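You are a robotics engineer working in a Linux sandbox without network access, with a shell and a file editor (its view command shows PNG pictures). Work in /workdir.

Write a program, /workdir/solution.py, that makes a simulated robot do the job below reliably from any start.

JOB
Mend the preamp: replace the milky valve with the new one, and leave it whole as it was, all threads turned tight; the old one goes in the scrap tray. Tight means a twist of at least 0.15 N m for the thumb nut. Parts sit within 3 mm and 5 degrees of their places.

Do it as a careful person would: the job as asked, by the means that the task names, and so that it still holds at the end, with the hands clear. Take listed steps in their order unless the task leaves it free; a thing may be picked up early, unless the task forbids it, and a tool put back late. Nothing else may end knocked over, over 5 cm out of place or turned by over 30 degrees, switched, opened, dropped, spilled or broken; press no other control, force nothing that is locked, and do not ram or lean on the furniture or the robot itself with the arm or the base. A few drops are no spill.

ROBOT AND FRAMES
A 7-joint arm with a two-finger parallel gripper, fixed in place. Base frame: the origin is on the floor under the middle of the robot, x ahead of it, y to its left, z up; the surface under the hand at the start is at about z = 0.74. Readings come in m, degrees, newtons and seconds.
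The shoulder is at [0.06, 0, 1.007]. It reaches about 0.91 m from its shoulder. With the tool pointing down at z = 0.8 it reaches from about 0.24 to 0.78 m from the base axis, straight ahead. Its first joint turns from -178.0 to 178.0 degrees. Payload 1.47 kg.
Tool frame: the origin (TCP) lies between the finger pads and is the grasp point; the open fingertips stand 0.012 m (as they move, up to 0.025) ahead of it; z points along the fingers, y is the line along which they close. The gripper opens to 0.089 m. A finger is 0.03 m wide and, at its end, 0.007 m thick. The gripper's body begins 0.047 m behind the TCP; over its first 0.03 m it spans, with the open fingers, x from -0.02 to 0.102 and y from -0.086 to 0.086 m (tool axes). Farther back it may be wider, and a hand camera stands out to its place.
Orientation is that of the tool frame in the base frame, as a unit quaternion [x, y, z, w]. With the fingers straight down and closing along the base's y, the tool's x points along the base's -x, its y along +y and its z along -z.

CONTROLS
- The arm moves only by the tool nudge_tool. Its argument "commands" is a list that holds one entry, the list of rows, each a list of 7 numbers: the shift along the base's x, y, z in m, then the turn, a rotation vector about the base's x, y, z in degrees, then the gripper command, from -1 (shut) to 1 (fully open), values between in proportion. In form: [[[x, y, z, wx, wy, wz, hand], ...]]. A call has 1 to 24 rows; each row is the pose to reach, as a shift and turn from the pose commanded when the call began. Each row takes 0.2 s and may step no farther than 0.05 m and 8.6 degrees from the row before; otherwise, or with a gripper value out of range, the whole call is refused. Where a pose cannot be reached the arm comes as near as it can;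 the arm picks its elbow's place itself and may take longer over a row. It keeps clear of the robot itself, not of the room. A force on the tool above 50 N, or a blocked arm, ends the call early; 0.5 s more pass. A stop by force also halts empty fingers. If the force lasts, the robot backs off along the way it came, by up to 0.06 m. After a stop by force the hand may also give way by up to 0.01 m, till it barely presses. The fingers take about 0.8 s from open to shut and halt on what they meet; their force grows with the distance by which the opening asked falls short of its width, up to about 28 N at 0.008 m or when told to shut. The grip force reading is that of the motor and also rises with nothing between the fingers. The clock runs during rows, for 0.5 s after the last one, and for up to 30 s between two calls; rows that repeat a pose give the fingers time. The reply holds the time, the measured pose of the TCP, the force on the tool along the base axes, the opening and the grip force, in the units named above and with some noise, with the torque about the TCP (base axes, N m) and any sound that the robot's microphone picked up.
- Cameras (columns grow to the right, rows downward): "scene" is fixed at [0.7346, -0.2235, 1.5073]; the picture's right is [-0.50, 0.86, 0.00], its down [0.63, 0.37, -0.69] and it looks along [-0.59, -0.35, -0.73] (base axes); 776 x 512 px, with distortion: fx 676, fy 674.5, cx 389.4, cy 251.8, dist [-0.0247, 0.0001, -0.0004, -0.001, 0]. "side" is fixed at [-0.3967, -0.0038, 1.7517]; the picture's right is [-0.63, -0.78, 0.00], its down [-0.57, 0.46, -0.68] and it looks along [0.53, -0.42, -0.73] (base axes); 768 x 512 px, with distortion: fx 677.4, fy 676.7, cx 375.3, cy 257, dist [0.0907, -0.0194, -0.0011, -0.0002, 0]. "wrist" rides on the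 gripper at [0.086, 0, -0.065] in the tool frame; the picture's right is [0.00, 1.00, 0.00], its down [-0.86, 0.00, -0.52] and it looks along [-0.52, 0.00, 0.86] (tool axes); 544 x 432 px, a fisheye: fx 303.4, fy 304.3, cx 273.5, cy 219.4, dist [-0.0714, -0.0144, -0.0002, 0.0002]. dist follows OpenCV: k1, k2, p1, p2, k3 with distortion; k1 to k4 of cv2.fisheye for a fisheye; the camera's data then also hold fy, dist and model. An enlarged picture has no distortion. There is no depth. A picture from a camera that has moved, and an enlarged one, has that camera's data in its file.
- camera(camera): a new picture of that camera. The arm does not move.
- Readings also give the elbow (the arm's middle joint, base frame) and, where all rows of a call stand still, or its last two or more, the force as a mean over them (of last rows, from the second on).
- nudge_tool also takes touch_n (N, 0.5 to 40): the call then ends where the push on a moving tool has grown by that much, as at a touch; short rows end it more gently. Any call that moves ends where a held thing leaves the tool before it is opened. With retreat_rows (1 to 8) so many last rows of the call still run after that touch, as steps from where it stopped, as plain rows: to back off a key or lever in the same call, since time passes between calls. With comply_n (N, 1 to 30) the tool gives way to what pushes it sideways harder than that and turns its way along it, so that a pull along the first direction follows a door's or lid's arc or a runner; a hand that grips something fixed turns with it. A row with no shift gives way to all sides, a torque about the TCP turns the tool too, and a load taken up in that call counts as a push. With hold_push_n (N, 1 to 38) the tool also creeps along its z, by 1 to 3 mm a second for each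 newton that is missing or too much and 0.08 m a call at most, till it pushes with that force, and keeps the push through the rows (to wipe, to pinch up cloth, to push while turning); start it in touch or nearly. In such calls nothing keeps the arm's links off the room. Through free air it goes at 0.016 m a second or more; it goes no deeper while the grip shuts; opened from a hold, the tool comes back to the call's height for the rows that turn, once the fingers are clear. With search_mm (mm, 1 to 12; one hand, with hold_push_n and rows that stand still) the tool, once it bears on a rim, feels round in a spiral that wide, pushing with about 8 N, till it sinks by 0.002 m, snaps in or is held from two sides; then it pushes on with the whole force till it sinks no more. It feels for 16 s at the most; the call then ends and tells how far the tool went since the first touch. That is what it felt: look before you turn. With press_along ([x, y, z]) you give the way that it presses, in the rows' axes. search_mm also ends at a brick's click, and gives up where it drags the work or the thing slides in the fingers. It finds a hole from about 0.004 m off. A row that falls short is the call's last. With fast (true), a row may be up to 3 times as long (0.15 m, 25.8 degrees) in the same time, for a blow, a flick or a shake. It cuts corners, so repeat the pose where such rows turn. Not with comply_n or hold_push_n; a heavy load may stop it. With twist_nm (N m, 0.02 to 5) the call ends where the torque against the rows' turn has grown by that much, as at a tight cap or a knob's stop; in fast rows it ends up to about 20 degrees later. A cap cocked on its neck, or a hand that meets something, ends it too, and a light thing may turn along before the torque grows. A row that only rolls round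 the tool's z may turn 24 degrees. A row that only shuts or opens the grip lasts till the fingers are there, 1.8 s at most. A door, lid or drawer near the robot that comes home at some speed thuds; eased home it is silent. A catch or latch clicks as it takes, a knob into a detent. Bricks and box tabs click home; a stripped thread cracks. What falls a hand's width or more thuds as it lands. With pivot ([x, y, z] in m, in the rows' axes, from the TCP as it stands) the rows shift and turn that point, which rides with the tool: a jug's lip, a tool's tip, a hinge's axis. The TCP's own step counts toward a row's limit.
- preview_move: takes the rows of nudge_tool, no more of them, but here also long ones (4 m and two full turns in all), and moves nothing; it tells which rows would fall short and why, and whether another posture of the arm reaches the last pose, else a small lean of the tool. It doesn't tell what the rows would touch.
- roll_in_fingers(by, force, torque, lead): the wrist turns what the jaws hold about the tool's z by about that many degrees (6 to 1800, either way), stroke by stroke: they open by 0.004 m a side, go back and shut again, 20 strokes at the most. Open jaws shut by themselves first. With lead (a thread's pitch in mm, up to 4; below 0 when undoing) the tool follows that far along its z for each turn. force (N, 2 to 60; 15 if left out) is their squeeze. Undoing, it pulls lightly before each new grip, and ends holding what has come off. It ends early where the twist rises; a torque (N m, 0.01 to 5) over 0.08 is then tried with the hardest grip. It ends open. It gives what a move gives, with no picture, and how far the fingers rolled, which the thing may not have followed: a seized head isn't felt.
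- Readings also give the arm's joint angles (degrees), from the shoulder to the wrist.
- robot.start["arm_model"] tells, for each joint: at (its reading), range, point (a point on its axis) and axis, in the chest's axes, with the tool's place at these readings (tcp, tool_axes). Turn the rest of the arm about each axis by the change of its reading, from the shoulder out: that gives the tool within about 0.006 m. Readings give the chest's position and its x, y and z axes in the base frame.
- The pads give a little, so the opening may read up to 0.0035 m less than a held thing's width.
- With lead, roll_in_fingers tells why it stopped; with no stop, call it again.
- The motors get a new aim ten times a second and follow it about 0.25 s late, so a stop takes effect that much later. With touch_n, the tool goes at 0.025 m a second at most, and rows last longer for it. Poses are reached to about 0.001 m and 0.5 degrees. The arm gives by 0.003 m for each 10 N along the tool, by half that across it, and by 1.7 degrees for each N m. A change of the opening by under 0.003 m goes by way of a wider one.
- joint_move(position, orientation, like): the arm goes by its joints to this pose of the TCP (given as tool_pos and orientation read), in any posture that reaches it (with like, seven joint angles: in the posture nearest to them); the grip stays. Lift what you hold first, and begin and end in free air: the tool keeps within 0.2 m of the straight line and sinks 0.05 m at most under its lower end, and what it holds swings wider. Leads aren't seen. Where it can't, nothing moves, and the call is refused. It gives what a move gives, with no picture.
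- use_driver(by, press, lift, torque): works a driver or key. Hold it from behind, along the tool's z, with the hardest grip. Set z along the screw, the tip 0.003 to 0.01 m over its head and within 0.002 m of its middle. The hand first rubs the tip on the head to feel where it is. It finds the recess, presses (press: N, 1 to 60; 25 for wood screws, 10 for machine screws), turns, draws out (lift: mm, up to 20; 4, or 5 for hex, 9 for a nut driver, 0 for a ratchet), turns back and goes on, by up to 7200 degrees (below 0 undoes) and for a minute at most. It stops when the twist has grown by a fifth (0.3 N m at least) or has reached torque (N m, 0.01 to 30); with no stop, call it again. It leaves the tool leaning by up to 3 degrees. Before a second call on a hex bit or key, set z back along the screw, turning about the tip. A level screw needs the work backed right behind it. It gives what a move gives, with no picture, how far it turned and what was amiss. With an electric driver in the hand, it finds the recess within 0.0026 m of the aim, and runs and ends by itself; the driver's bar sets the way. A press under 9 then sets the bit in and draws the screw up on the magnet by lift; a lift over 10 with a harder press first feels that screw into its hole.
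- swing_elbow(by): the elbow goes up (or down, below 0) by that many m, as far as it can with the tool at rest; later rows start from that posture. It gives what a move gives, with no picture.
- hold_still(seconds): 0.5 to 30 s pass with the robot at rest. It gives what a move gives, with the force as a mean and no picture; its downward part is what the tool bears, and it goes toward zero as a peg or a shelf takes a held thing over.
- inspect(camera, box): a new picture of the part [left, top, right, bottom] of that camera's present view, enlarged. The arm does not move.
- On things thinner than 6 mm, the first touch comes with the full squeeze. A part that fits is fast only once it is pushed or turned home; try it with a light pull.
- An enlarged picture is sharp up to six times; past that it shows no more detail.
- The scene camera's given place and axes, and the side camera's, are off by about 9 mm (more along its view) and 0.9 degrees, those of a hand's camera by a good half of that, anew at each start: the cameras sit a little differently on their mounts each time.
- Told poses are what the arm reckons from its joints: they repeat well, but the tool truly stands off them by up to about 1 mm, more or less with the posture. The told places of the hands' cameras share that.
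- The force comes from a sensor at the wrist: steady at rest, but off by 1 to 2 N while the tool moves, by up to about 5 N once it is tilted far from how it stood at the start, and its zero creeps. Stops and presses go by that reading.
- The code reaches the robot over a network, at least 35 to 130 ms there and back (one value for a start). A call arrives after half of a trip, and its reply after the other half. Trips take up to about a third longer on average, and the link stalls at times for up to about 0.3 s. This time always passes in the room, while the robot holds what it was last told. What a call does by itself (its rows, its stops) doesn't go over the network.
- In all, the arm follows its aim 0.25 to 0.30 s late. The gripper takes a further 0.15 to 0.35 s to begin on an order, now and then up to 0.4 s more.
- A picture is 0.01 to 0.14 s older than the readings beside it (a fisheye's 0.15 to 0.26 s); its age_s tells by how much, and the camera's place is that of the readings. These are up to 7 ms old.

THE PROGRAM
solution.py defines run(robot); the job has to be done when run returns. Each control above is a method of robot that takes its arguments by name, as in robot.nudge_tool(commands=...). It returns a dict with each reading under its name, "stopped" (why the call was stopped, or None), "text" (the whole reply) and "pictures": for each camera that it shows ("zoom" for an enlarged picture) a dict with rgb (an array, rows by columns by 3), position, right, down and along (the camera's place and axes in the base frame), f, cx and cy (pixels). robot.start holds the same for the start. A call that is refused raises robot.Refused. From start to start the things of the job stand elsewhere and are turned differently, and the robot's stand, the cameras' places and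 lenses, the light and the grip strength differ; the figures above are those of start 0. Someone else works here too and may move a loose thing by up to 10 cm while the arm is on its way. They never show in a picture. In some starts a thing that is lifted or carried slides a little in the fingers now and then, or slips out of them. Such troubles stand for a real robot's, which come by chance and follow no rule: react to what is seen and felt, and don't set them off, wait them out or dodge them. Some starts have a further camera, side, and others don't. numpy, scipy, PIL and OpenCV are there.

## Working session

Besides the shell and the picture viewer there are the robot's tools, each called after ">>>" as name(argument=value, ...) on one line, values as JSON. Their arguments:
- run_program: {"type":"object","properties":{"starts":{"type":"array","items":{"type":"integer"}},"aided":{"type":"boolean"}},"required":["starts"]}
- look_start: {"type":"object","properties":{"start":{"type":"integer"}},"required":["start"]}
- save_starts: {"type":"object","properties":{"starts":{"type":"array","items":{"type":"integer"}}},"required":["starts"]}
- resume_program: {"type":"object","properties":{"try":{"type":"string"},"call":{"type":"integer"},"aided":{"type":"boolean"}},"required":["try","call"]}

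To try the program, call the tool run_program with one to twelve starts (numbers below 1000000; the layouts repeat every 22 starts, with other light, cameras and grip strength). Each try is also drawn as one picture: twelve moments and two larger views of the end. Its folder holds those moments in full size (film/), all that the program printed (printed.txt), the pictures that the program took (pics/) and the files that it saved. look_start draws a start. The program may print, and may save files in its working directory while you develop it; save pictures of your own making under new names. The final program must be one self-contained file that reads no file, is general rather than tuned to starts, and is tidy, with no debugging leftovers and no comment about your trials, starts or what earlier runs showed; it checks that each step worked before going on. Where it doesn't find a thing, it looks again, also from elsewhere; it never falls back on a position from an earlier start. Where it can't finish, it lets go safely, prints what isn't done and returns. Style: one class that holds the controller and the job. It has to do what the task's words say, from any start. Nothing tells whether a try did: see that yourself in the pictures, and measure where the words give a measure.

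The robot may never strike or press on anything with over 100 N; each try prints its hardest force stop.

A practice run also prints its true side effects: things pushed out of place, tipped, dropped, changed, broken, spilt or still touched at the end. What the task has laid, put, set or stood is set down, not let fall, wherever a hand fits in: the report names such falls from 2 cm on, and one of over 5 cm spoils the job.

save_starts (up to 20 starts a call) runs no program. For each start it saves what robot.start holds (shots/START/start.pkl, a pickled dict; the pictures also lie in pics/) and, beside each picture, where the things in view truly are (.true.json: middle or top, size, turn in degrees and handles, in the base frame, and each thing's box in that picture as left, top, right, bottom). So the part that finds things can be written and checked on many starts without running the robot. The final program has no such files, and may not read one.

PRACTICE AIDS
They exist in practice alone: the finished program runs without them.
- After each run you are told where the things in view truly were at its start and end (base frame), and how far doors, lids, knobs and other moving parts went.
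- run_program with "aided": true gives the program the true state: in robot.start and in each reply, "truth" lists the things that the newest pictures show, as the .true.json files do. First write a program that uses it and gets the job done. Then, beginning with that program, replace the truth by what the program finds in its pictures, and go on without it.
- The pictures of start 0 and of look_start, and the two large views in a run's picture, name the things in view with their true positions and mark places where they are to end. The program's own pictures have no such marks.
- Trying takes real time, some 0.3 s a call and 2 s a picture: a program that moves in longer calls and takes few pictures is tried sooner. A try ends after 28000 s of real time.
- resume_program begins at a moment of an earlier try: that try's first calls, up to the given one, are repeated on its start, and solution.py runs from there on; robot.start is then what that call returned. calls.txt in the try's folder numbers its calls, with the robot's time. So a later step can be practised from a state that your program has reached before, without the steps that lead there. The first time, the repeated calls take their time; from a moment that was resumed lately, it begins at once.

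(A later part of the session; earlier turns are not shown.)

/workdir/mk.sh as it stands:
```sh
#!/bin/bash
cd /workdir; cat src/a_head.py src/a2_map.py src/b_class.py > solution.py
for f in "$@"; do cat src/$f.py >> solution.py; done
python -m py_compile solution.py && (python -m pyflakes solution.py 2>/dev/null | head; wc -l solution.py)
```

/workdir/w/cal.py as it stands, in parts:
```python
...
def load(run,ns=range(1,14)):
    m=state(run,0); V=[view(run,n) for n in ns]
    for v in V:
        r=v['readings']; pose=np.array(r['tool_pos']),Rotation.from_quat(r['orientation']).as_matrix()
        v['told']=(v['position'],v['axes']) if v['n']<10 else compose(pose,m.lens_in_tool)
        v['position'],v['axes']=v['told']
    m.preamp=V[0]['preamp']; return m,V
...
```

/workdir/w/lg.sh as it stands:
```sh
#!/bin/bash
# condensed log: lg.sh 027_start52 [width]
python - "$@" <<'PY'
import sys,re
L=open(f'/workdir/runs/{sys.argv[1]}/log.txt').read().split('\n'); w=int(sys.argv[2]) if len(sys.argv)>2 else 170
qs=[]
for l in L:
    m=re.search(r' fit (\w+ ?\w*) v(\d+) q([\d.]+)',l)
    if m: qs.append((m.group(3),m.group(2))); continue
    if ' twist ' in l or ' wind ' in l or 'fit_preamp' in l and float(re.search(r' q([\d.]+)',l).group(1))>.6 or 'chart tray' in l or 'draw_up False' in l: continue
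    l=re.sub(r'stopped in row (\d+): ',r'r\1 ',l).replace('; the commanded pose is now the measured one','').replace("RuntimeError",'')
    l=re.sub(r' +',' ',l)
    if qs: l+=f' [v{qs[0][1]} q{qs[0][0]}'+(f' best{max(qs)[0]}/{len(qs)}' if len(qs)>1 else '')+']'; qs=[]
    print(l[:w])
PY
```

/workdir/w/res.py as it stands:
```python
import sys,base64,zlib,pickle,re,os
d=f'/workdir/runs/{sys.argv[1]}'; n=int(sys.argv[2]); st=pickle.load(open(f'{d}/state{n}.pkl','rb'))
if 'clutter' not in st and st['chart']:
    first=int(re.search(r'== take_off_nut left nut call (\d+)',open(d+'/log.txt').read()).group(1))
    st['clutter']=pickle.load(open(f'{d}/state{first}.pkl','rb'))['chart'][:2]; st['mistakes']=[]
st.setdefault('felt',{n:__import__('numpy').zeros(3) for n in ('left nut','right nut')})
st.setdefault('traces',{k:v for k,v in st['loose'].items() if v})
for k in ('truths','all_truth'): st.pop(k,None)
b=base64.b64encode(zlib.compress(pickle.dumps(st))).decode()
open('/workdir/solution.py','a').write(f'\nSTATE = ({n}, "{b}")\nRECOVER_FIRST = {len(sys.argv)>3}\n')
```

```bash
cd /workdir && w/lg.sh 032_start66 200 | head -40; echo; w/lg.sh 031_start66 220 | sed -n '/^ *585.7 SETBACK/,/^ *747/p' | tail -32
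```

```text
 951.7 == refit_nut right nut call 542
 954.7 grasp right nut h 80 lean 20 room 25 arm [ 0.35 51.18 15.42 -94.28]
 972.7 located right nut at (-86.0,-79.7,751.9) lean 90.0 err (-0.7,0.8,-0.1) tilt 90 yaw -89 [v112 q0.34 best1.00/27]
 972.7 grasp right nut h 36 lean 20 room 8 arm [ 0.41 34.36 37.29 -63.04]
 977.6 located right nut at (-87.1,-79.7,752.1) lean 90.0 err (0.5,0.8,0.1) tilt 90 yaw -88 [v113 q1.00]
 983.8 place right nut (-45.6,-165.7,752.1) h -45 room 48 arm [ 0.31 0.53 26.27 -17.7 ]
 989.3 in hand right nut change (-1.3,-0.0,0.2) at (-38.5,-160.8,786.4) lean 90.0 err (-1.0,1.0,0.4) tilt 90 yaw -180 [v114 q0.64]
 992.1 ! 563 {'touch_n': 3} z 0.7725 F [-0.4, -0.6, 0.3] r8 the force on the tool changed by as much as was asked; the commanded pose now lies on the row's line, as far along as the tool got
 994.3 lower gap 0.4 push 0.3
 994.3 let go at [ 0.2347 -0.3466 0.7725] F [-0.4, -0.6, 0.3] grip 27.7 0.016
 998.6 grasp right nut h -135 lean 60 room 92 arm [ 0.35 69.46 65.05 160.3 ]
1006.2 located right nut at (-38.0,-162.0,752.0) lean 90.0 err (0.4,0.1,-0.0) tilt 90 yaw -178 [v115 q0.88]
1006.2 grasp right nut h -133 lean 50 room 96 arm [ 0.33 69.36 54.68 154.1 ]
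1010.3 located right nut at (-37.8,-162.2,752.0) lean 90.0 err (0.2,0.4,-0.0) tilt 90 yaw -180 [v116 q1.00]
1016.6 place right nut (-42.6,-179.3,759.1) h 165 room 84 arm [ 0.26 61.48 16.98 72.84]
1021.5 in hand right nut change (0.9,0.0,0.1) at (-39.6,-180.1,786.2) lean 20.3 err (-1.0,0.3,0.2) tilt 20 yaw -41 [v117 q0.90]
1024.5 ! 581 {'touch_n': 3} z 0.7689 F [-0.4, -1.1, 0.4] r9 the force on the tool changed by as much as was asked; the commanded pose now lies on the row's line, as far along as the tool got
1027.0 lower gap -1.7 push 0.4
1027.0 let go at [ 0.2226 -0.3232 0.7689] F [-0.4, -1.1, 0.4] grip 27.9 0.0248
1031.3 grasp right nut h -150 lean 0 room 68 arm [ 0.29 0. 24.54 88.09]
1034.8 located right nut at (-36.7,-180.6,748.0) lean 0.0 err (-0.9,-0.3,-0.0) tilt 0 yaw -38 [v118 q1.00]
1034.8 grasp right nut h -150 lean 0 room 70 arm [ 0.29 0. 24.41 87.75]
1038.4 located right nut at (-37.0,-180.8,747.9) lean 0.0 err (-0.6,-0.1,-0.1) tilt 0 yaw -38 [v119 q1.00]
1053.1 in hand right nut change (-0.5,-0.2,-0.2) at (67.0,0.5,923.5) lean 0.2 err (-0.8,-0.3,0.5) tilt 0 yaw -38 [v120 q1.00]
1054.5 ! 598 {'touch_n': 5} z 0.9162 F [-0.5, -0.9, 0.2] r9 the force on the tool changed by as much as was asked; the commanded pose now lies on the row's line, as far along as the tool got
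1057.0 lower gap -1.2 push 0.2
1130.0 ! 632 {'twist_nm': 0.1} z 0.9121 F [0.0, 0.0, 0.2] r11 the torque grew by the amount asked
1144.5 tighten 0.250 grip 28.1 [0.01, 0.02, 0.12, 0.1, 0.12, 0.16, 0.22, 0.23, 0.26]
1147.3 == stand_clear call 645


 621.5 chart old valve at (-188.0,40.0,756.5) lean 91.5 err (-0.8,-2.0,-2.5) tilt 92 yaw 179
 621.5 chart new valve at (252.0,-168.0,756.5) lean 91.5 err (-7.6,-2.6,0.5) tilt 92 yaw -0
 621.5 preamp at (0.0,0.0,859.5) lean 0.0 err (-120.7,-219.8,95.5) tilt 0 yaw -15 mount (-0.8,1.3,-4.5)
 621.5 == fit_new_valve call 349
 633.1 located new valve at (246.0,-171.7,756.3) lean 91.5 err (-1.6,1.1,0.3) tilt 92 yaw -180 [v77 q0.40 best0.95/3]
 633.1 grasp new valve h -10 lean 60 room 65 arm [ 0.41 44.1 77.05 -160.06]
 645.7 located new valve at (247.0,-171.8,756.0) lean 91.5 err (-2.6,1.2,0.0) tilt 92 yaw -180 [v78 q0.94]
 645.7 grasp new valve h -10 lean 60 room 64 arm [ 0.42 43.96 77.14 -160.06]
 657.1 located new valve at (247.3,-172.1,755.7) lean 91.5 err (-2.8,1.5,-0.3) tilt 92 yaw -179 [v79 q0.93]
 663.1 place new valve (60.0,-160.0,740.0) h -180 room 47 arm [ 0.29 48. 44.09 46.27]
 672.7 in hand new valve change (1.4,0.6,1.5) at (60.0,-160.3,816.0) lean 0.2 err (-0.6,0.5,1.0) tilt 0 yaw -2 [v80 q1.00]
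 675.5 ! 374 {'touch_n': 3} z 0.8078 F [-0.7, -0.8, 1.0] r7 the force on the tool changed by as much as was asked; the commanded pose now lies on the row's line, as far along as the tool got
 677.6 lower gap 0.8 push 1.0
 677.6 let go at [ 0.121 -0.3463 0.8078] F [-0.7, -0.8, 1.0] grip 27.6 0.0289
 693.5 located new valve at (59.6,-160.5,783.7) lean 0.0 err (-0.2,0.7,1.7) tilt 0 yaw -2 [v82 q0.93]
 693.5 stripe v82 None
 700.2 located new valve at (59.8,-160.2,784.0) lean 0.0 err (-0.3,0.5,2.0) tilt 0 yaw -2 [v83 q0.92]
 700.2 stripe v83 turn 2 at (59.8,-160.2,784.0) lean 0.0 err (-0.3,0.5,2.0) tilt 0 yaw -0
 700.2 grasp new valve h -46 lean 0 room 57 arm [ 0.28 0. 32.69 -31.48]
 703.8 located new valve at (59.2,-159.8,783.8) lean 0.0 err (0.2,0.0,1.8) tilt 0 yaw -0 [v84 q0.93]
 703.8 grasp new valve h -50 lean 0 room 56 arm [ 0.28 0. 32.68 -27.41]
 707.9 located new valve at (59.4,-159.8,783.8) lean 0.0 err (0.0,0.0,1.8) tilt 0 yaw -0 [v85 q0.96]
 713.9 in hand new valve change (0.4,0.1,-0.2) at (59.4,-159.8,803.5) lean 0.6 err (-1.0,0.0,1.5) tilt 0 yaw -0 [v86 q1.00]
 713.9 stripe_angle v86 1.5 at (59.4,-159.8,803.5) lean 0.6 err (-1.0,0.0,1.5) tilt 0 yaw 1
 721.5 in hand new valve change (-1.0,-0.3,2.0) at (27.0,-0.1,887.0) lean 0.5 err (-0.7,-0.6,0.0) tilt 1 yaw 1 [v88 q1.00 best1.00/2]
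 724.9 ! 408 {'touch_n': 10} z 0.8558 F [-0.5, -0.2, 0.2] heard: snap | r17 the force on the tool changed by as much as was asked; the commanded pose now lies on the row's line, as far along as the tool got
 728.9 lower gap -0.9 push 0.2
 728.9 let go at [ 0.1687 -0.5057 0.8558] F [-0.5, -0.2, 0.2] grip 27.5 0.0289
 739.3 stripe_error v90 -0.263952555105967 at (26.0,0.0,828.5) lean 0.0 err (-0.7,0.2,0.5) tilt 0 yaw 1
 739.3 == refit_guard call 416
 742.1 grasp guard h 20 lean 0 room 51 arm [ 0.31 0. 30.14 -68.27]
 747.1 SETBACK ('the guard is not where it was thought to be') ['refit_guard', 'pick_up', 'locate', 'locate'] call 422 view 92 [v92 q0.10]
```

```bash
cd /workdir && cat > /tmp/t.py <<'E'
import sys,glob,pickle,os,re
def yaws(run):
    out=[]
    for f in sorted(glob.glob(f'runs/{run}/v*.pkl')):
        v,r,t,p=pickle.load(open(f,'rb'))
        d={x['name']:x for x in t if 'centre' in x}
        if 'new valve' in d and 'valve preamp' in d and abs(d['new valve']['centre'][2]-.828)<.003:
            y=(d['new valve']['yaw']-d['valve preamp']['yaw']+180)%360-180
            if not out or abs(out[-1][2]-y)>0.5: out.append((f[-7:-4],r['clock'],y))
    return out
for d in ['031_start66','032_start66']+[os.path.basename(x) for x in sorted(glob.glob('runs/029_*')+glob.glob('runs/031_*')+glob.glob('runs/022_*'))]: print(d,yaws(d))
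E
python /tmp/t.py
```

```text
031_start66 [('064', 562.9, 75.0), ('090', 739.3, -1.0)]
032_start66 [('111', 954.7, 11.0)]
022_start14 [('037', 412.7, 1.0)]
022_start15 [('036', 407.7, 4.0), ('041', 442.0, 5.0), ('046', 479.2, -1.0)]
022_start16 [('038', 430.4, -1.0)]
022_start19 [('036', 408.0, 2.0), ('041', 444.4, -1.0)]
022_start20 [('036', 414.5, -1.0), ('046', 545.1, 0.0)]
022_start22 [('038', 423.1, 0.0)]
022_start23 [('048', 485.5, -1.0)]
022_start26 [('037', 412.7, 0.0)]
022_start31 [('045', 466.9, 2.0)]
022_start32 [('065', 574.8, -1.0)]
022_start40 [('041', 445.6, 0.0)]
022_start43 []
029_start56 [('051', 469.1, 0.0)]
029_start57 []
029_start58 [('037', 419.0, 3.0)]
029_start59 [('036', 413.2, 0.0)]
029_start60 [('038', 426.1, -1.0)]
029_start61 [('038', 421.2, -1.0)]
029_start62 [('041', 485.0, 2.0)]
029_start63 [('036', 399.4, -8.0), ('041', 430.7, -1.0)]
031_start57 []
031_start64 [('082', 702.8, -1.0), ('181', 1451.3, 0.0)]
031_start65 [('075', 622.6, 0.0)]
031_start66 [('064', 562.9, 75.0), ('090', 739.3, -1.0)]
031_start67 [('069', 619.1, 0.0)]
031_start68 [('128', 880.3, -1.0)]
031_start69 [('058', 523.2, -7.0), ('063', 555.3, -1.0), ('106', 850.9, 0.0)]
031_start70 [('067', 571.7, 1.0)]
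```

```bash
cd /workdir && grep -E '== (refit_nut|recover)' runs/031_start70/log.txt | tail -8; grep -E '== (refit_nut|recover)' runs/031_start69/log.txt | tail -9 | head -4; ./mk.sh z_dev; python w/res.py 031_start70 467
```

```text
 752.9  == recover call 445
 788.0  == refit_nut left nut call 467
 817.1  == recover call 481
 852.4  == refit_nut left nut call 503
 873.9  == recover call 513
 910.6  == refit_nut left nut call 535
 941.0  == recover call 549
 974.9  == refit_nut left nut call 571
 847.8  == refit_nut right nut call 510
 874.1  == recover call 527
 909.5  == refit_nut right nut call 550
 937.8  == recover call 563
1893 solution.py
```

>>> resume_program(try="031_start70", call=467, aided=true)

```text
start 70: the program ran to its end; ended at 1051 s after 150 calls; force stops 0; side effects: none; picture: runs/033_start70/film.png
truly, at the start (base frame, m): valve guard middle [0.556, 0.145, 0.859], turned -90.0 degrees; thumb nut middle [0.556, 0.213, 0.892], turned -90.0 degrees; thumb nut middle [0.556, 0.077, 0.892], turned -90.0 degrees; valve middle [0.556, 0.171, 0.828], turned -90.0 degrees; new valve middle [0.425, 0.303, 0.782], turned 48.0 degrees; milky valve middle [0.556, 0.119, 0.828], turned -90.0 degrees; scrap tray top [0.675, 0.328, 0.744], turned -97.0 degrees; preamp gain knob middle [0.513, 0.081, 0.764], turned to -140.0 degrees (shut -140.0, open 140.0); valve preamp middle [0.58, 0.145, 0.817], turned -90.0 degrees
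truly, at the end (base frame, m): valve guard middle [0.556, 0.145, 0.859], turned -90.0 degrees; thumb nut middle [0.555, 0.077, 0.892], turned 113.0 degrees; thumb nut middle [0.555, 0.213, 0.892], turned -138.0 degrees; valve middle [0.555, 0.171, 0.828], turned -90.0 degrees; new valve middle [0.555, 0.119, 0.828], turned -89.0 degrees; milky valve middle [0.674, 0.331, 0.759], turned -99.0 degrees; scrap tray top [0.675, 0.328, 0.744], turned -97.0 degrees; pop shield middle [0.585, -0.18, 0.869], turned -40.0 degrees; valve preamp middle [0.579, 0.145, 0.817], turned -90.0 degrees; preamp gain knob middle [0.513, 0.081, 0.764], turned to -140.0 degrees (shut -140.0, open 140.0); valve holder middle [0.654, -0.053, 0.751], turned -72.0 degrees
truly, parts that move: preamp gain knob turns from -140 (shut) to 140 (open) degrees: -140 at the start, -140 to -140 on the way, -140 at the end; red power switch turns from -14 (shut) to 14 (open) degrees: -14 at the start, -14 to -14 on the way, -14 at the end; desktop synth cutoff knob turns from -140 (shut) to 140 (open) degrees: 75 at the start, 75 to 75 on the way, 75 at the end; desktop synth volume knob turns from -140 (shut) to 140 (open) degrees: -60 at the start, -60 to -60 on the way, -60 at the end
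The preamp is mended.
clock 1051.1 real 352 looks 121
```

```bash
cd /workdir && w/lg.sh 033_start70 160 | head -24; ./mk.sh z_dev
```

```text
 788.0 == refit_nut left nut call 467
 793.3 grasp left nut h 150 lean 0 room 62 arm [ 0.3 0. 24.95 117.17]
 798.7 located left nut at (166.1,-120.2,749.7) lean 37.0 err (2.3,-0.7,-0.3) tilt 38 yaw -108 [v112 q0.55 best1.00/27]
 798.7 grasp left nut h 131 lean 20 room 99 arm [ 0.27 63.06 15.74 74.62]
 802.8 located left nut at (165.7,-120.7,749.8) lean 37.0 err (1.8,-0.3,-0.2) tilt 38 yaw -99 [v113 q1.00]
 808.8 place left nut (260.0,-140.0,756.7) h -165 room 85 arm [ 0.28 46.44 19.87 102.98]
 813.7 in hand left nut change (0.3,0.3,-0.4) at (260.1,-139.2,784.6) lean 0.2 err (0.3,0.2,-0.4) tilt 0 yaw -98 [v114 q0.92]
 816.3 ! 485 {'touch_n': 3} z 0.769 F [-0.4, 0.2, -0.1] r8 the force on the tool changed by as much as was asked; the commanded pose now lies on the row's line,
 818.5 lower gap -0.5 push -0.1
 818.5 let go at [ 0.4157 -0.1087 0.769 ] F [-0.4, 0.2, -0.1] grip 27.5 0.025
 822.7 grasp left nut h 160 lean 0 room 71 arm [ 0.3 0. 24.83 92.22]
 825.8 located left nut at (260.1,-139.3,748.0) lean 0.0 err (0.1,0.3,0.0) tilt 0 yaw -99 [v115 q1.00]
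 825.8 grasp left nut h 160 lean 0 room 71 arm [ 0.3 0. 24.85 92.19]
 828.8 located left nut at (259.9,-139.2,748.0) lean 0.0 err (0.3,0.5,0.0) tilt 0 yaw -99 [v116 q1.00]
 844.3 in hand left nut change (-0.1,0.3,-0.4) at (-69.0,-0.5,923.4) lean 0.8 err (-0.2,0.5,0.4) tilt 1 yaw -99 [v117 q1.00]
 845.4 ! 502 {'touch_n': 5} z 0.9163 F [-1.2, 0.8, -0.5] r9 the force on the tool changed by as much as was asked; the commanded pose now lies on the row's line
 847.8 lower gap -0.9 push -0.5
 916.0 ! 536 {'twist_nm': 0.1} z 0.9115 F [-0.6, -0.1, 0.1] r12 the torque grew by the amount asked
 928.2 tighten 0.305 grip 27.6 [0.01, 0.1, 0.16, 0.15, 0.17, 0.18, 0.24, 0.31]
 931.1 == refit_nut right nut call 548
 934.9 grasp right nut h -150 lean 0 room 52 arm [ 0.28 0. 23.96 80.44]
 939.5 located right nut at (20.6,-159.6,748.0) lean 0.0 err (-0.3,-0.3,-0.0) tilt 0 yaw -54 [v119 q1.00]
 939.5 grasp right nut h -160 lean 0 room 56 arm [ 0.28 0. 23.96 90.32]
 942.8 located right nut at (20.7,-159.4,748.0) lean 0.0 err (-0.1,-0.3,0.0) tilt 0 yaw -54 [v120 q0.97]
1893 solution.py
```

>>> run_program(starts=[100,101,102,103,104,105,106,107,108,109,110,111], aided=true)

```text
start 100: the program ran to its end; ended at 645 s after 390 calls; force stops 0; side effects: none; picture: runs/034_start100/film.png
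truly, at the start (base frame, m): valve guard middle [0.245, -0.506, 0.859], turned -180.0 degrees; thumb nut middle [0.313, -0.506, 0.892], turned -180.0 degrees; thumb nut middle [0.177, -0.506, 0.892], turned -180.0 degrees; valve middle [0.271, -0.506, 0.828], turned -180.0 degrees; new valve middle [0.225, -0.341, 0.782], turned 19.0 degrees; milky valve middle [0.219, -0.506, 0.828], turned -180.0 degrees; scrap tray top [0.435, -0.549, 0.744], turned -175.0 degrees; preamp gain knob middle [0.181, -0.463, 0.764], turned to -140.0 degrees (shut -140.0, open 140.0); valve preamp middle [0.245, -0.53, 0.817], turned -180.0 degrees
truly, at the end (base frame, m): valve guard middle [0.245, -0.506, 0.859], turned -180.0 degrees; thumb nut middle [0.296, -0.673, 0.748], turned -144.0 degrees; thumb nut middle [0.044, -0.365, 0.748], turned -112.0 degrees; valve middle [0.271, -0.505, 0.828], turned -180.0 degrees; new valve middle [0.219, -0.506, 0.828], turned 180.0 degrees; milky valve middle [0.434, -0.546, 0.759], turned -4.0 degrees; scrap tray top [0.435, -0.55, 0.744], turned -175.0 degrees; valve preamp middle [0.245, -0.529, 0.817], turned -180.0 degrees; preamp gain knob middle [0.181, -0.463, 0.764], turned to -140.0 degrees (shut -140.0, open 140.0); scrap tray middle [0.435, -0.55, 0.754], turned -175.0 degrees
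truly, parts that move: preamp gain knob turns from -140 (shut) to 140 (open) degrees: -140 at the start, -140 to -140 on the way, -140 at the end; red power switch turns from -14 (shut) to 14 (open) degrees: -14 at the start, -14 to -14 on the way, -14 at the end; desktop synth cutoff knob turns from -140 (shut) to 140 (open) degrees: 75 at the start, 75 to 75 on the way, 75 at the end; desktop synth volume knob turns from -140 (shut) to 140 (open) degrees: -60 at the start, -60 to -60 on the way, -60 at the end
Setback: the guard slipped out of the fingers.
Setback: the left nut slipped out of the fingers.
Setback: the fingers missed the left nut.
Setback: there is no room to grip the left nut.
Not done: refit and tighten the left nut; refit and tighten the right nut.
clock 644.9 real 860 looks 79

start 101: the program ran to its end; ended at 756 s after 443 calls; force stops 0; side effects: none; picture: runs/034_start101/film.png
truly, at the start (base frame, m): valve guard middle [0.195, -0.556, 0.859], turned -180.0 degrees; thumb nut middle [0.263, -0.556, 0.892], turned -180.0 degrees; thumb nut middle [0.127, -0.556, 0.892], turned -180.0 degrees; valve middle [0.221, -0.556, 0.828], turned -180.0 degrees; new valve middle [0.069, -0.395, 0.782], turned -92.0 degrees; milky valve middle [0.169, -0.556, 0.828], turned -180.0 degrees; scrap tray top [0.396, -0.514, 0.744], turned 0.0 degrees; preamp gain knob middle [0.131, -0.513, 0.764], turned to -140.0 degrees (shut -140.0, open 140.0); valve preamp middle [0.195, -0.58, 0.817], turned -180.0 degrees; pop shield middle [-0.13, -0.585, 0.869], turned -130.0 degrees; valve holder middle [0.021, -0.576, 0.751], turned -175.0 degrees
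truly, at the end (base frame, m): valve guard middle [0.194, -0.556, 0.859], turned 180.0 degrees; thumb nut middle [0.263, -0.555, 0.892], turned 170.0 degrees; thumb nut middle [0.127, -0.555, 0.892], turned 74.0 degrees; valve middle [0.221, -0.555, 0.828], turned 180.0 degrees; new valve middle [0.169, -0.555, 0.828], turned 179.0 degrees; milky valve middle [0.396, -0.516, 0.759], turned 8.0 degrees; scrap tray top [0.396, -0.512, 0.744], turned 0.0 degrees; pop shield middle [-0.13, -0.585, 0.869], turned -130.0 degrees; valve preamp middle [0.195, -0.579, 0.817], turned 180.0 degrees; preamp gain knob middle [0.131, -0.513, 0.764], turned to -140.0 degrees (shut -140.0, open 140.0); leaflet middle [0.182, -0.801, 0.873], turned -167.0 degrees; valve holder middle [0.021, -0.576, 0.751], turned -175.0 degrees
truly, parts that move: preamp gain knob turns from -140 (shut) to 140 (open) degrees: -140 at the start, -140 to -140 on the way, -140 at the end; red power switch turns from -14 (shut) to 14 (open) degrees: -14 at the start, -14 to -14 on the way, -14 at the end; desktop synth cutoff knob turns from -140 (shut) to 140 (open) degrees: 75 at the start, 75 to 75 on the way, 75 at the end; desktop synth volume knob turns from -140 (shut) to 140 (open) degrees: -60 at the start, -60 to -60 on the way, -60 at the end
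Setback: the left nut is not where it was thought to be.
The preamp is mended.
clock 756.1 real 1024 looks 61

start 102: the program ran to its end; ended at 736 s after 425 calls; force stops 0; side effects: none; picture: runs/034_start102/film.png
truly, at the start (base frame, m): valve guard middle [0.496, -0.432, 0.859], turned -135.0 degrees; thumb nut middle [0.544, -0.384, 0.892], turned -135.0 degrees; thumb nut middle [0.447, -0.48, 0.892], turned -135.0 degrees; valve middle [0.514, -0.414, 0.828], turned -135.0 degrees; new valve middle [0.378, -0.599, 0.782], turned -35.0 degrees; milky valve middle [0.477, -0.451, 0.828], turned -135.0 degrees; scrap tray top [0.64, -0.342, 0.744], turned -134.0 degrees; pop shield middle [0.286, -0.682, 0.869], turned -85.0 degrees; preamp gain knob middle [0.42, -0.447, 0.764], turned to -140.0 degrees (shut -140.0, open 140.0); valve preamp middle [0.513, -0.449, 0.817], turned -135.0 degrees; valve holder middle [0.322, -0.539, 0.751], turned -99.0 degrees
truly, at the end (base frame, m): valve guard middle [0.496, -0.432, 0.859], turned -135.0 degrees; thumb nut middle [0.543, -0.384, 0.892], turned 65.0 degrees; thumb nut middle [0.447, -0.48, 0.892], turned 97.0 degrees; valve middle [0.514, -0.414, 0.828], turned -135.0 degrees; new valve middle [0.477, -0.45, 0.828], turned -134.0 degrees; milky valve middle [0.635, -0.338, 0.759], turned 37.0 degrees; scrap tray top [0.641, -0.343, 0.744], turned -134.0 degrees; pop shield middle [0.286, -0.682, 0.869], turned -85.0 degrees; preamp gain knob middle [0.42, -0.447, 0.764], turned to -140.0 degrees (shut -140.0, open 140.0); valve preamp middle [0.512, -0.449, 0.817], turned -135.0 degrees; valve holder middle [0.322, -0.539, 0.751], turned -99.0 degrees
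truly, parts that move: preamp gain knob turns from -140 (shut) to 140 (open) degrees: -140 at the start, -140 to -140 on the way, -140 at the end; red power switch turns from -14 (shut) to 14 (open) degrees: -14 at the start, -14 to -14 on the way, -14 at the end; desktop synth cutoff knob turns from -140 (shut) to 140 (open) degrees: 75 at the start, 75 to 75 on the way, 75 at the end; desktop synth volume knob turns from -140 (shut) to 140 (open) degrees: -60 at the start, -60 to -60 on the way, -60 at the end
The preamp is mended.
clock 735.6 real 1005 looks 55

start 103: the program ran to its end; ended at 657 s after 393 calls; force stops 0; side effects: none; picture: runs/034_start103/film.png
truly, at the start (base frame, m): valve guard middle [0.556, 0.095, 0.859], turned -90.0 degrees; thumb nut middle [0.556, 0.163, 0.892], turned -90.0 degrees; thumb nut middle [0.556, 0.027, 0.892], turned -90.0 degrees; valve middle [0.556, 0.121, 0.828], turned -90.0 degrees; new valve middle [0.494, -0.13, 0.782], turned 104.0 degrees; milky valve middle [0.556, 0.069, 0.828], turned -90.0 degrees; scrap tray top [0.559, 0.291, 0.744], turned -81.0 degrees; preamp gain knob middle [0.513, 0.031, 0.764], turned to -140.0 degrees (shut -140.0, open 140.0); valve preamp middle [0.58, 0.095, 0.817], turned -90.0 degrees
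truly, at the end (base frame, m): valve guard middle [0.556, 0.094, 0.859], turned -90.0 degrees; thumb nut middle [0.555, 0.163, 0.892], turned -6.0 degrees; thumb nut middle [0.555, 0.027, 0.892], turned 89.0 degrees; valve middle [0.555, 0.121, 0.828], turned -90.0 degrees; new valve middle [0.555, 0.069, 0.828], turned -92.0 degrees; milky valve middle [0.564, 0.293, 0.759], turned -89.0 degrees; scrap tray top [0.559, 0.291, 0.744], turned -81.0 degrees; pop shield middle [0.585, -0.23, 0.869], turned -40.0 degrees; valve preamp middle [0.579, 0.095, 0.817], turned -90.0 degrees; preamp gain knob middle [0.513, 0.031, 0.764], turned to -140.0 degrees (shut -140.0, open 140.0); valve holder middle [0.606, -0.092, 0.751], turned -73.0 degrees; leaflet middle [0.849, 0.104, 0.873], turned -88.0 degrees
truly, parts that move: preamp gain knob turns from -140 (shut) to 140 (open) degrees: -140 at the start, -140 to -140 on the way, -140 at the end; red power switch turns from -14 (shut) to 14 (open) degrees: -14 at the start, -14 to -14 on the way, -14 at the end; desktop synth cutoff knob turns from -140 (shut) to 140 (open) degrees: 75 at the start, 75 to 75 on the way, 75 at the end; desktop synth volume knob turns from -140 (shut) to 140 (open) degrees: -60 at the start, -60 to -60 on the way, -60 at the end
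The preamp is mended.
clock 657.3 real 965 looks 49

start 104: the program ran to its end; ended at 685 s after 395 calls; force stops 0; side effects: none; picture: runs/034_start104/film.png
truly, at the start (base frame, m): valve guard middle [0.556, 0.095, 0.859], turned -90.0 degrees; thumb nut middle [0.556, 0.163, 0.892], turned -90.0 degrees; thumb nut middle [0.556, 0.027, 0.892], turned -90.0 degrees; valve middle [0.556, 0.121, 0.828], turned -90.0 degrees; new valve middle [0.484, -0.152, 0.782], turned -136.0 degrees; milky valve middle [0.556, 0.069, 0.828], turned -90.0 degrees; scrap tray top [0.545, 0.293, 0.744], turned -63.0 degrees; pop shield middle [0.585, -0.23, 0.869], turned -40.0 degrees; preamp gain knob middle [0.513, 0.031, 0.764], turned to -140.0 degrees (shut -140.0, open 140.0); stand stem middle [0.495, -0.26, 0.78], turned -90.0 degrees
truly, at the end (base frame, m): valve guard middle [0.556, 0.095, 0.859], turned -90.0 degrees; thumb nut middle [0.555, 0.163, 0.892], turned -23.0 degrees; thumb nut middle [0.556, 0.027, 0.892], turned 64.0 degrees; valve middle [0.556, 0.121, 0.828], turned -90.0 degrees; new valve middle [0.556, 0.069, 0.828], turned -89.0 degrees; milky valve middle [0.547, 0.297, 0.759], turned -72.0 degrees; scrap tray top [0.544, 0.293, 0.744], turned -63.0 degrees; pop shield middle [0.585, -0.23, 0.869], turned -40.0 degrees; valve preamp middle [0.58, 0.095, 0.817], turned -90.0 degrees; preamp gain knob middle [0.513, 0.031, 0.764], turned to -140.0 degrees (shut -140.0, open 140.0); valve holder middle [0.667, -0.071, 0.751], turned -78.0 degrees
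truly, parts that move: preamp gain knob turns from -140 (shut) to 140 (open) degrees: -140 at the start, -140 to -140 on the way, -140 at the end; red power switch turns from -14 (shut) to 14 (open) degrees: -14 at the start, -14 to -14 on the way, -14 at the end; desktop synth cutoff knob turns from -140 (shut) to 140 (open) degrees: 75 at the start, 75 to 75 on the way, 75 at the end; desktop synth volume knob turns from -140 (shut) to 140 (open) degrees: -60 at the start, -60 to -60 on the way, -60 at the end
The preamp is mended.
clock 685.0 real 937 looks 51

start 105: the program ran to its end; ended at 685 s after 400 calls; force stops 0; side effects: none; picture: runs/034_start105/film.png
truly, at the start (base frame, m): valve guard middle [0.248, -0.609, 0.859], turned -135.0 degrees; thumb nut middle [0.296, -0.561, 0.892], turned -135.0 degrees; thumb nut middle [0.2, -0.657, 0.892], turned -135.0 degrees; valve middle [0.266, -0.59, 0.828], turned -135.0 degrees; new valve middle [0.045, -0.647, 0.782], turned 118.0 degrees; milky valve middle [0.23, -0.627, 0.828], turned -135.0 degrees; scrap tray top [0.391, -0.516, 0.744], turned -124.0 degrees
truly, at the end (base frame, m): valve guard middle [0.248, -0.609, 0.859], turned -135.0 degrees; thumb nut middle [0.296, -0.56, 0.892], turned 50.0 degrees; thumb nut middle [0.2, -0.657, 0.892], turned 62.0 degrees; valve middle [0.266, -0.59, 0.828], turned -135.0 degrees; new valve middle [0.23, -0.627, 0.828], turned -135.0 degrees; milky valve middle [0.386, -0.512, 0.759], turned -116.0 degrees; scrap tray top [0.393, -0.519, 0.744], turned -124.0 degrees; preamp gain knob middle [0.172, -0.623, 0.764], turned to -140.0 degrees (shut -140.0, open 140.0); valve preamp middle [0.265, -0.625, 0.817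], turned -135.0 degrees; pop shield middle [0.039, -0.859, 0.869], turned -85.0 degrees
truly, parts that move: preamp gain knob turns from -140 (shut) to 140 (open) degrees: -140 at the start, -140 to -140 on the way, -140 at the end; red power switch turns from -14 (shut) to 14 (open) degrees: -14 at the start, -14 to -14 on the way, -14 at the end; desktop synth cutoff knob turns from -140 (shut) to 140 (open) degrees: 75 at the start, 75 to 75 on the way, 75 at the end; desktop synth volume knob turns from -140 (shut) to 140 (open) degrees: -60 at the start, -60 to -60 on the way, -60 at the end
The preamp is mended.
clock 684.8 real 943 looks 51

start 106: the program ran to its end; ended at 922 s after 542 calls; force stops 0; side effects: none; picture: runs/034_start106/film.png
truly, at the start (base frame, m): valve guard middle [0.496, -0.432, 0.859], turned -135.0 degrees; thumb nut middle [0.544, -0.384, 0.892], turned -135.0 degrees; thumb nut middle [0.447, -0.48, 0.892], turned -135.0 degrees; valve middle [0.514, -0.414, 0.828], turned -135.0 degrees; new valve middle [0.464, -0.583, 0.782], turned -31.0 degrees; milky valve middle [0.477, -0.451, 0.828], turned -135.0 degrees; scrap tray top [0.605, -0.26, 0.744], turned -126.0 degrees; scrap tray middle [0.605, -0.26, 0.754], turned -126.0 degrees
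truly, at the end (base frame, m): valve guard middle [0.495, -0.433, 0.859], turned -135.0 degrees; thumb nut middle [0.447, -0.48, 0.892], turned -175.0 degrees; thumb nut middle [0.543, -0.384, 0.892], turned 104.0 degrees; valve middle [0.513, -0.413, 0.828], turned -135.0 degrees; new valve middle [0.477, -0.45, 0.828], turned -135.0 degrees; milky valve middle [0.602, -0.254, 0.759], turned -135.0 degrees; scrap tray top [0.604, -0.259, 0.744], turned -126.0 degrees; pop shield middle [0.286, -0.682, 0.869], turned -85.0 degrees; preamp gain knob middle [0.42, -0.447, 0.764], turned to -140.0 degrees (shut -140.0, open 140.0); valve preamp middle [0.512, -0.449, 0.817], turned -135.0 degrees; valve holder middle [0.372, -0.527, 0.751], turned -165.0 degrees
truly, parts that move: red power switch turns from -14 (shut) to 14 (open) degrees: -14 at the start, -14 to -14 on the way, -14 at the end; desktop synth cutoff knob turns from -140 (shut) to 140 (open) degrees: 75 at the start, 75 to 75 on the way, 75 at the end; preamp gain knob turns from -140 (shut) to 140 (open) degrees: -140 at the start, -140 to -140 on the way, -140 at the end; desktop synth volume knob turns from -140 (shut) to 140 (open) degrees: -60 at the start, -60 to -60 on the way, -60 at the end
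Setback: the guard slipped out of the fingers.
Setback: the left nut is not where it was thought to be.
The preamp is mended.
clock 922.2 real 1280 looks 84

start 107: the program ran to its end; ended at 672 s after 413 calls; force stops 0; side effects: none; picture: runs/034_start107/film.png
truly, at the start (base frame, m): valve guard middle [0.496, -0.361, 0.859], turned -135.0 degrees; thumb nut middle [0.544, -0.313, 0.892], turned -135.0 degrees; thumb nut middle [0.448, -0.409, 0.892], turned -135.0 degrees; valve middle [0.514, -0.343, 0.828], turned -135.0 degrees; new valve middle [0.392, -0.482, 0.782], turned 45.0 degrees; milky valve middle [0.477, -0.38, 0.828], turned -135.0 degrees; scrap tray top [0.632, -0.261, 0.744], turned -138.0 degrees; pop shield middle [0.286, -0.612, 0.869], turned -85.0 degrees; stand stem middle [0.202, -0.569, 0.78], turned -135.0 degrees; shield holder middle [0.286, -0.612, 0.752], turned -85.0 degrees; preamp gain knob middle [0.42, -0.376, 0.764], turned to -140.0 degrees (shut -140.0, open 140.0); valve holder middle [0.39, -0.329, 0.751], turned -161.0 degrees; stand base middle [0.15, -0.684, 0.758], turned -135.0 degrees
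truly, at the end (base frame, m): valve guard middle [0.495, -0.361, 0.859], turned -135.0 degrees; thumb nut middle [0.543, -0.313, 0.892], turned -70.0 degrees; thumb nut middle [0.447, -0.409, 0.892], turned 64.0 degrees; valve middle [0.514, -0.343, 0.828], turned -135.0 degrees; new valve middle [0.477, -0.379, 0.828], turned -134.0 degrees; milky valve middle [0.631, -0.257, 0.759], turned -130.0 degrees; scrap tray top [0.634, -0.263, 0.744], turned -138.0 degrees; pop shield middle [0.286, -0.612, 0.869], turned -85.0 degrees; valve preamp middle [0.512, -0.378, 0.817], turned -135.0 degrees; preamp gain knob middle [0.42, -0.376, 0.764], turned to -140.0 degrees (shut -140.0, open 140.0); valve holder middle [0.39, -0.329, 0.751], turned -161.0 degrees; leaflet middle [0.692, -0.503, 0.873], turned -131.0 degrees
truly, parts that move: preamp gain knob turns from -140 (shut) to 140 (open) degrees: -140 at the start, -140 to -140 on the way, -140 at the end; red power switch turns from -14 (shut) to 14 (open) degrees: -14 at the start, -14 to -14 on the way, -14 at the end; desktop synth cutoff knob turns from -140 (shut) to 140 (open) degrees: 75 at the start, 75 to 75 on the way, 75 at the end
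The preamp is mended.
clock 672.2 real 973 looks 49

start 108: the program ran to its end; ended at 706 s after 394 calls; force stops 0; side effects: none; picture: runs/034_start108/film.png
truly, at the start (base frame, m): valve guard middle [0.195, -0.506, 0.859], turned -180.0 degrees; thumb nut middle [0.263, -0.506, 0.892], turned -180.0 degrees; thumb nut middle [0.127, -0.506, 0.892], turned -180.0 degrees; valve middle [0.221, -0.506, 0.828], turned -180.0 degrees; new valve middle [0.001, -0.522, 0.782], turned -140.0 degrees; milky valve middle [0.169, -0.506, 0.828], turned -180.0 degrees; scrap tray top [0.381, -0.44, 0.744], turned 158.0 degrees; pop shield middle [-0.13, -0.535, 0.869], turned -130.0 degrees; preamp gain knob middle [0.131, -0.463, 0.764], turned to -140.0 degrees (shut -140.0, open 140.0); valve preamp middle [0.195, -0.53, 0.817], turned -180.0 degrees; valve holder middle [0.036, -0.613, 0.751], turned 152.0 degrees
truly, at the end (base frame, m): valve guard middle [0.195, -0.506, 0.859], turned 180.0 degrees; thumb nut middle [0.263, -0.505, 0.892], turned -121.0 degrees; thumb nut middle [0.127, -0.505, 0.892], turned 41.0 degrees; valve middle [0.221, -0.505, 0.828], turned 180.0 degrees; new valve middle [0.169, -0.505, 0.828], turned -180.0 degrees; milky valve middle [0.38, -0.438, 0.759], turned -31.0 degrees; scrap tray top [0.382, -0.441, 0.744], turned 158.0 degrees; pop shield middle [-0.13, -0.535, 0.869], turned -130.0 degrees; valve preamp middle [0.195, -0.529, 0.817], turned 180.0 degrees; preamp gain knob middle [0.131, -0.462, 0.764], turned to -140.0 degrees (shut -140.0, open 140.0); valve holder middle [0.036, -0.613, 0.751], turned 152.0 degrees; leaflet middle [0.241, -0.787, 0.873], turned 176.0 degrees
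truly, parts that move: preamp gain knob turns from -140 (shut) to 140 (open) degrees: -140 at the start, -140 to -140 on the way, -140 at the end; red power switch turns from -14 (shut) to 14 (open) degrees: -14 at the start, -14 to -14 on the way, -14 at the end; desktop synth cutoff knob turns from -140 (shut) to 140 (open) degrees: 75 at the start, 75 to 75 on the way, 75 at the end
The preamp is mended.
clock 705.5 real 960 looks 51

start 109: the program ran to its end; ended at 690 s after 401 calls; force stops 0; side effects: none; picture: runs/034_start109/film.png
truly, at the start (base frame, m): valve guard middle [0.531, -0.326, 0.859], turned -135.0 degrees; thumb nut middle [0.579, -0.278, 0.892], turned -135.0 degrees; thumb nut middle [0.483, -0.374, 0.892], turned -135.0 degrees; valve middle [0.549, -0.308, 0.828], turned -135.0 degrees; new valve middle [0.45, -0.242, 0.782], turned -110.0 degrees; milky valve middle [0.513, -0.344, 0.828], turned -135.0 degrees; scrap tray top [0.648, -0.19, 0.744], turned -122.0 degrees
truly, at the end (base frame, m): valve guard middle [0.531, -0.327, 0.859], turned -135.0 degrees; thumb nut middle [0.579, -0.278, 0.892], turned -51.0 degrees; thumb nut middle [0.483, -0.374, 0.892], turned 79.0 degrees; valve middle [0.549, -0.307, 0.828], turned -135.0 degrees; new valve middle [0.512, -0.344, 0.828], turned -136.0 degrees; milky valve middle [0.649, -0.188, 0.759], turned -131.0 degrees; scrap tray top [0.646, -0.189, 0.744], turned -122.0 degrees; pop shield middle [0.322, -0.576, 0.869], turned -85.0 degrees; valve preamp middle [0.548, -0.343, 0.817], turned -135.0 degrees; preamp gain knob middle [0.455, -0.341, 0.764], turned to -140.0 degrees (shut -140.0, open 140.0); valve holder middle [0.441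, -0.465, 0.751], turned -162.0 degrees
truly, parts that move: red power switch turns from -14 (shut) to 14 (open) degrees: -14 at the start, -14 to -14 on the way, -14 at the end; preamp gain knob turns from -140 (shut) to 140 (open) degrees: -140 at the start, -140 to -140 on the way, -140 at the end; desktop synth cutoff knob turns from -140 (shut) to 140 (open) degrees: 75 at the start, 75 to 75 on the way, 75 at the end; desktop synth volume knob turns from -140 (shut) to 140 (open) degrees: -60 at the start, -60 to -60 on the way, -60 at the end
The preamp is mended.
clock 690.4 real 909 looks 50

start 110: the program ran to its end; ended at 690 s after 399 calls; force stops 0; side effects: none; picture: runs/034_start110/film.png
truly, at the start (base frame, m): valve guard middle [0.195, -0.506, 0.859], turned -180.0 degrees; thumb nut middle [0.263, -0.506, 0.892], turned -180.0 degrees; thumb nut middle [0.127, -0.506, 0.892], turned -180.0 degrees; valve middle [0.221, -0.506, 0.828], turned -180.0 degrees; new valve middle [0.077, -0.345, 0.782], turned 108.0 degrees; milky valve middle [0.169, -0.506, 0.828], turned -180.0 degrees; scrap tray top [0.385, -0.537, 0.744], turned -167.0 degrees; preamp gain knob middle [0.131, -0.463, 0.764], turned to -140.0 degrees (shut -140.0, open 140.0); valve preamp middle [0.195, -0.53, 0.817], turned -180.0 degrees; pop shield middle [-0.13, -0.535, 0.869], turned -130.0 degrees
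truly, at the end (base frame, m): valve guard middle [0.195, -0.506, 0.859], turned 180.0 degrees; thumb nut middle [0.263, -0.506, 0.892], turned -82.0 degrees; thumb nut middle [0.127, -0.505, 0.892], turned 28.0 degrees; valve middle [0.221, -0.506, 0.828], turned 180.0 degrees; new valve middle [0.169, -0.506, 0.828], turned -180.0 degrees; milky valve middle [0.387, -0.541, 0.759], turned -175.0 degrees; scrap tray top [0.384, -0.537, 0.744], turned -167.0 degrees; pop shield middle [-0.13, -0.535, 0.869], turned -130.0 degrees; valve preamp middle [0.195, -0.53, 0.817], turned 180.0 degrees; preamp gain knob middle [0.131, -0.463, 0.764], turned to -140.0 degrees (shut -140.0, open 140.0); valve holder middle [-0.007, -0.445, 0.751], turned -149.0 degrees
truly, parts that move: preamp gain knob turns from -140 (shut) to 140 (open) degrees: -140 at the start, -140 to -140 on the way, -140 at the end; red power switch turns from -14 (shut) to 14 (open) degrees: -14 at the start, -14 to -14 on the way, -14 at the end; desktop synth cutoff knob turns from -140 (shut) to 140 (open) degrees: 75 at the start, 75 to 75 on the way, 75 at the end; desktop synth volume knob turns from -140 (shut) to 140 (open) degrees: -60 at the start, -60 to -60 on the way, -60 at the end
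The preamp is mended.
clock 690.4 real 935 looks 51

start 111: the program ran to its end; ended at 1009 s after 586 calls; force stops 0; side effects: none; picture: runs/034_start111/film.png
truly, at the start (base frame, m): valve guard middle [0.566, -0.291, 0.859], turned -135.0 degrees; thumb nut middle [0.614, -0.243, 0.892], turned -135.0 degrees; thumb nut middle [0.518, -0.339, 0.892], turned -135.0 degrees; valve middle [0.585, -0.272, 0.828], turned -135.0 degrees; new valve middle [0.43, -0.33, 0.755], turned 158.0 degrees; milky valve middle [0.548, -0.309, 0.828], turned -135.0 degrees; scrap tray top [0.716, -0.174, 0.744], turned -162.0 degrees; pop shield middle [0.357, -0.541, 0.869], turned -85.0 degrees; stand stem middle [0.272, -0.499, 0.78], turned -135.0 degrees; preamp gain knob middle [0.491, -0.306, 0.764], turned to -140.0 degrees (shut -140.0, open 140.0); valve holder middle [0.431, -0.234, 0.751], turned -112.0 degrees; shield holder middle [0.357, -0.541, 0.752], turned -85.0 degrees
truly, at the end (base frame, m): valve guard middle [0.566, -0.291, 0.859], turned -135.0 degrees; thumb nut middle [0.614, -0.242, 0.892], turned -30.0 degrees; thumb nut middle [0.518, -0.338, 0.892], turned 83.0 degrees; valve middle [0.584, -0.272, 0.828], turned -135.0 degrees; new valve middle [0.547, -0.309, 0.828], turned -136.0 degrees; milky valve middle [0.718, -0.173, 0.759], turned 9.0 degrees; scrap tray top [0.716, -0.174, 0.744], turned -162.0 degrees; pop shield middle [0.357, -0.541, 0.869], turned -85.0 degrees; valve preamp middle [0.583, -0.307, 0.817], turned -135.0 degrees; preamp gain knob middle [0.49, -0.305, 0.764], turned to -140.0 degrees (shut -140.0, open 140.0); valve holder middle [0.431, -0.234, 0.751], turned -112.0 degrees
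truly, parts that move: preamp gain knob turns from -140 (shut) to 140 (open) degrees: -140 at the start, -140 to -140 on the way, -140 at the end; red power switch turns from -14 (shut) to 14 (open) degrees: -14 at the start, -14 to -14 on the way, -14 at the end; desktop synth cutoff knob turns from -140 (shut) to 140 (open) degrees: 75 at the start, 75 to 75 on the way, 75 at the end; desktop synth volume knob turns from -140 (shut) to 140 (open) degrees: -60 at the start, -60 to -60 on the way, -60 at the end
Setback: the new valve is not where it was thought to be.
Setback: the new valve is not where it was thought to be.
The preamp is mended.
clock 1008.5 real 1336 looks 93
```

```bash
cd /workdir; w/lg.sh 034_start100 210 | sed -n '/== refit_nut left/,$p' | head -50; ls runs/034_start100/map*
```

```text
 507.1 == refit_nut left nut call 305 [v53 q0.93]
 509.9 grasp left nut h -120 lean 0 room 28 arm [ 0.47 0. 38.77 71.98]
 515.2 located left nut at (-180.0,-100.8,748.0) lean 0.0 err (-0.4,0.6,0.0) tilt 0 yaw -75 [v55 q1.00]
 515.2 grasp left nut h -120 lean 0 room 28 arm [ 0.47 0. 38.7 72.04]
 518.2 located left nut at (-180.1,-100.9,748.1) lean 0.0 err (-0.4,0.7,0.1) tilt 0 yaw -75 [v56 q1.00]
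 523.5 SETBACK ('the left nut slipped out of the fingers') ['refit_nut', 'start_nut', 'pick_up', 'move', 'follow', 'nudge', 'nudge'] call 317 view 56
 523.5 == recover call 317
 559.0 chart right nut at (200.0,-140.0,748.0) lean 0.0 err (0.6,-0.4,0.0) tilt 0 yaw -68
 559.0 chart old valve at (-192.0,40.0,756.5) lean 91.5 err (2.7,0.8,-2.5) tilt 92 yaw 4
 559.0 chart left nut at (-176.0,-100.0,748.0) lean 0.0 err (-3.4,-0.2,0.0) tilt 0 yaw -71
 559.0 preamp at (0.0,0.0,859.5) lean 0.0 err (-0.4,0.7,0.5) tilt 0 yaw 0 mount (1.9,-0.3,4.9)
 559.0 == refit_nut left nut call 340
 567.2 grasp left nut h -170 lean 0 room 32 arm [ 0.47 0. 38.48 121.67]
 571.8 located left nut at (-178.4,-101.5,748.0) lean 0.0 err (-1.0,1.3,-0.0) tilt 0 yaw -71 [v67 q1.00]
 571.8 grasp left nut h 180 lean 0 room 42 arm [ 0.47 0. 38.53 131.96]
 575.0 located left nut at (-179.7,-100.9,747.9) lean 0.0 err (0.2,0.7,-0.1) tilt 0 yaw -71 [v68 q1.00]
 589.7 in hand left nut change (-1.3,0.1,-0.8) at (-68.4,-0.2,923.8) lean 0.4 err (-0.9,-0.1,-0.2) tilt 1 yaw -71 [v69 q1.00]
 590.8 ! 358 {'touch_n': 5} z 0.9193 F [-0.4, 0.1, 0.1] r8 the force on the tool changed by as much as was asked; the commanded pose now lies on the row's line, as far along as the tool got
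 593.0 ! 359 {'touch_n': 5} z 0.9192 F [-0.6, 0.0, 0.4] r4 the force on the tool changed by as much as was asked; the commanded pose now lies on the row's line, as far along as the tool got
 594.4 lower gap 2.4 push 0.4
 598.2 SETBACK ('the fingers missed the left nut') ['refit_nut', 'turn_nut', 'wind_back', 'wind_back', 'require'] call 362 view 69
 598.2 == recover call 362
 632.4 fit_preamp v78 q0.57 stray 0.8
 632.4 chart right nut at (200.0,-140.0,748.0) lean 0.0 err (0.6,-0.4,0.0) tilt 0 yaw -68
 632.4 chart old valve at (-192.0,44.0,756.5) lean 91.5 err (2.7,-3.2,-2.5) tilt 92 yaw 14
 632.4 chart left nut at (-52.0,168.0,748.0) lean 0.0 err (0.7,-0.3,0.0) tilt 180 yaw -36
 632.4 preamp at (0.0,0.0,859.5) lean 0.0 err (-0.4,0.7,0.5) tilt 0 yaw 0 mount (1.9,-0.3,4.9)
 632.4 == refit_nut left nut call 385
 640.6 SETBACK ('there is no room to grip the left nut') ['refit_nut', 'start_nut', 'pick_up', 'choose_grasp', 'choose_grasp', 'require'] call 388 view 79
 640.6 == stand_clear call 388

runs/034_start100/map013.png
runs/034_start100/map048.png
runs/034_start100/map065.png
runs/034_start100/map078.png
```

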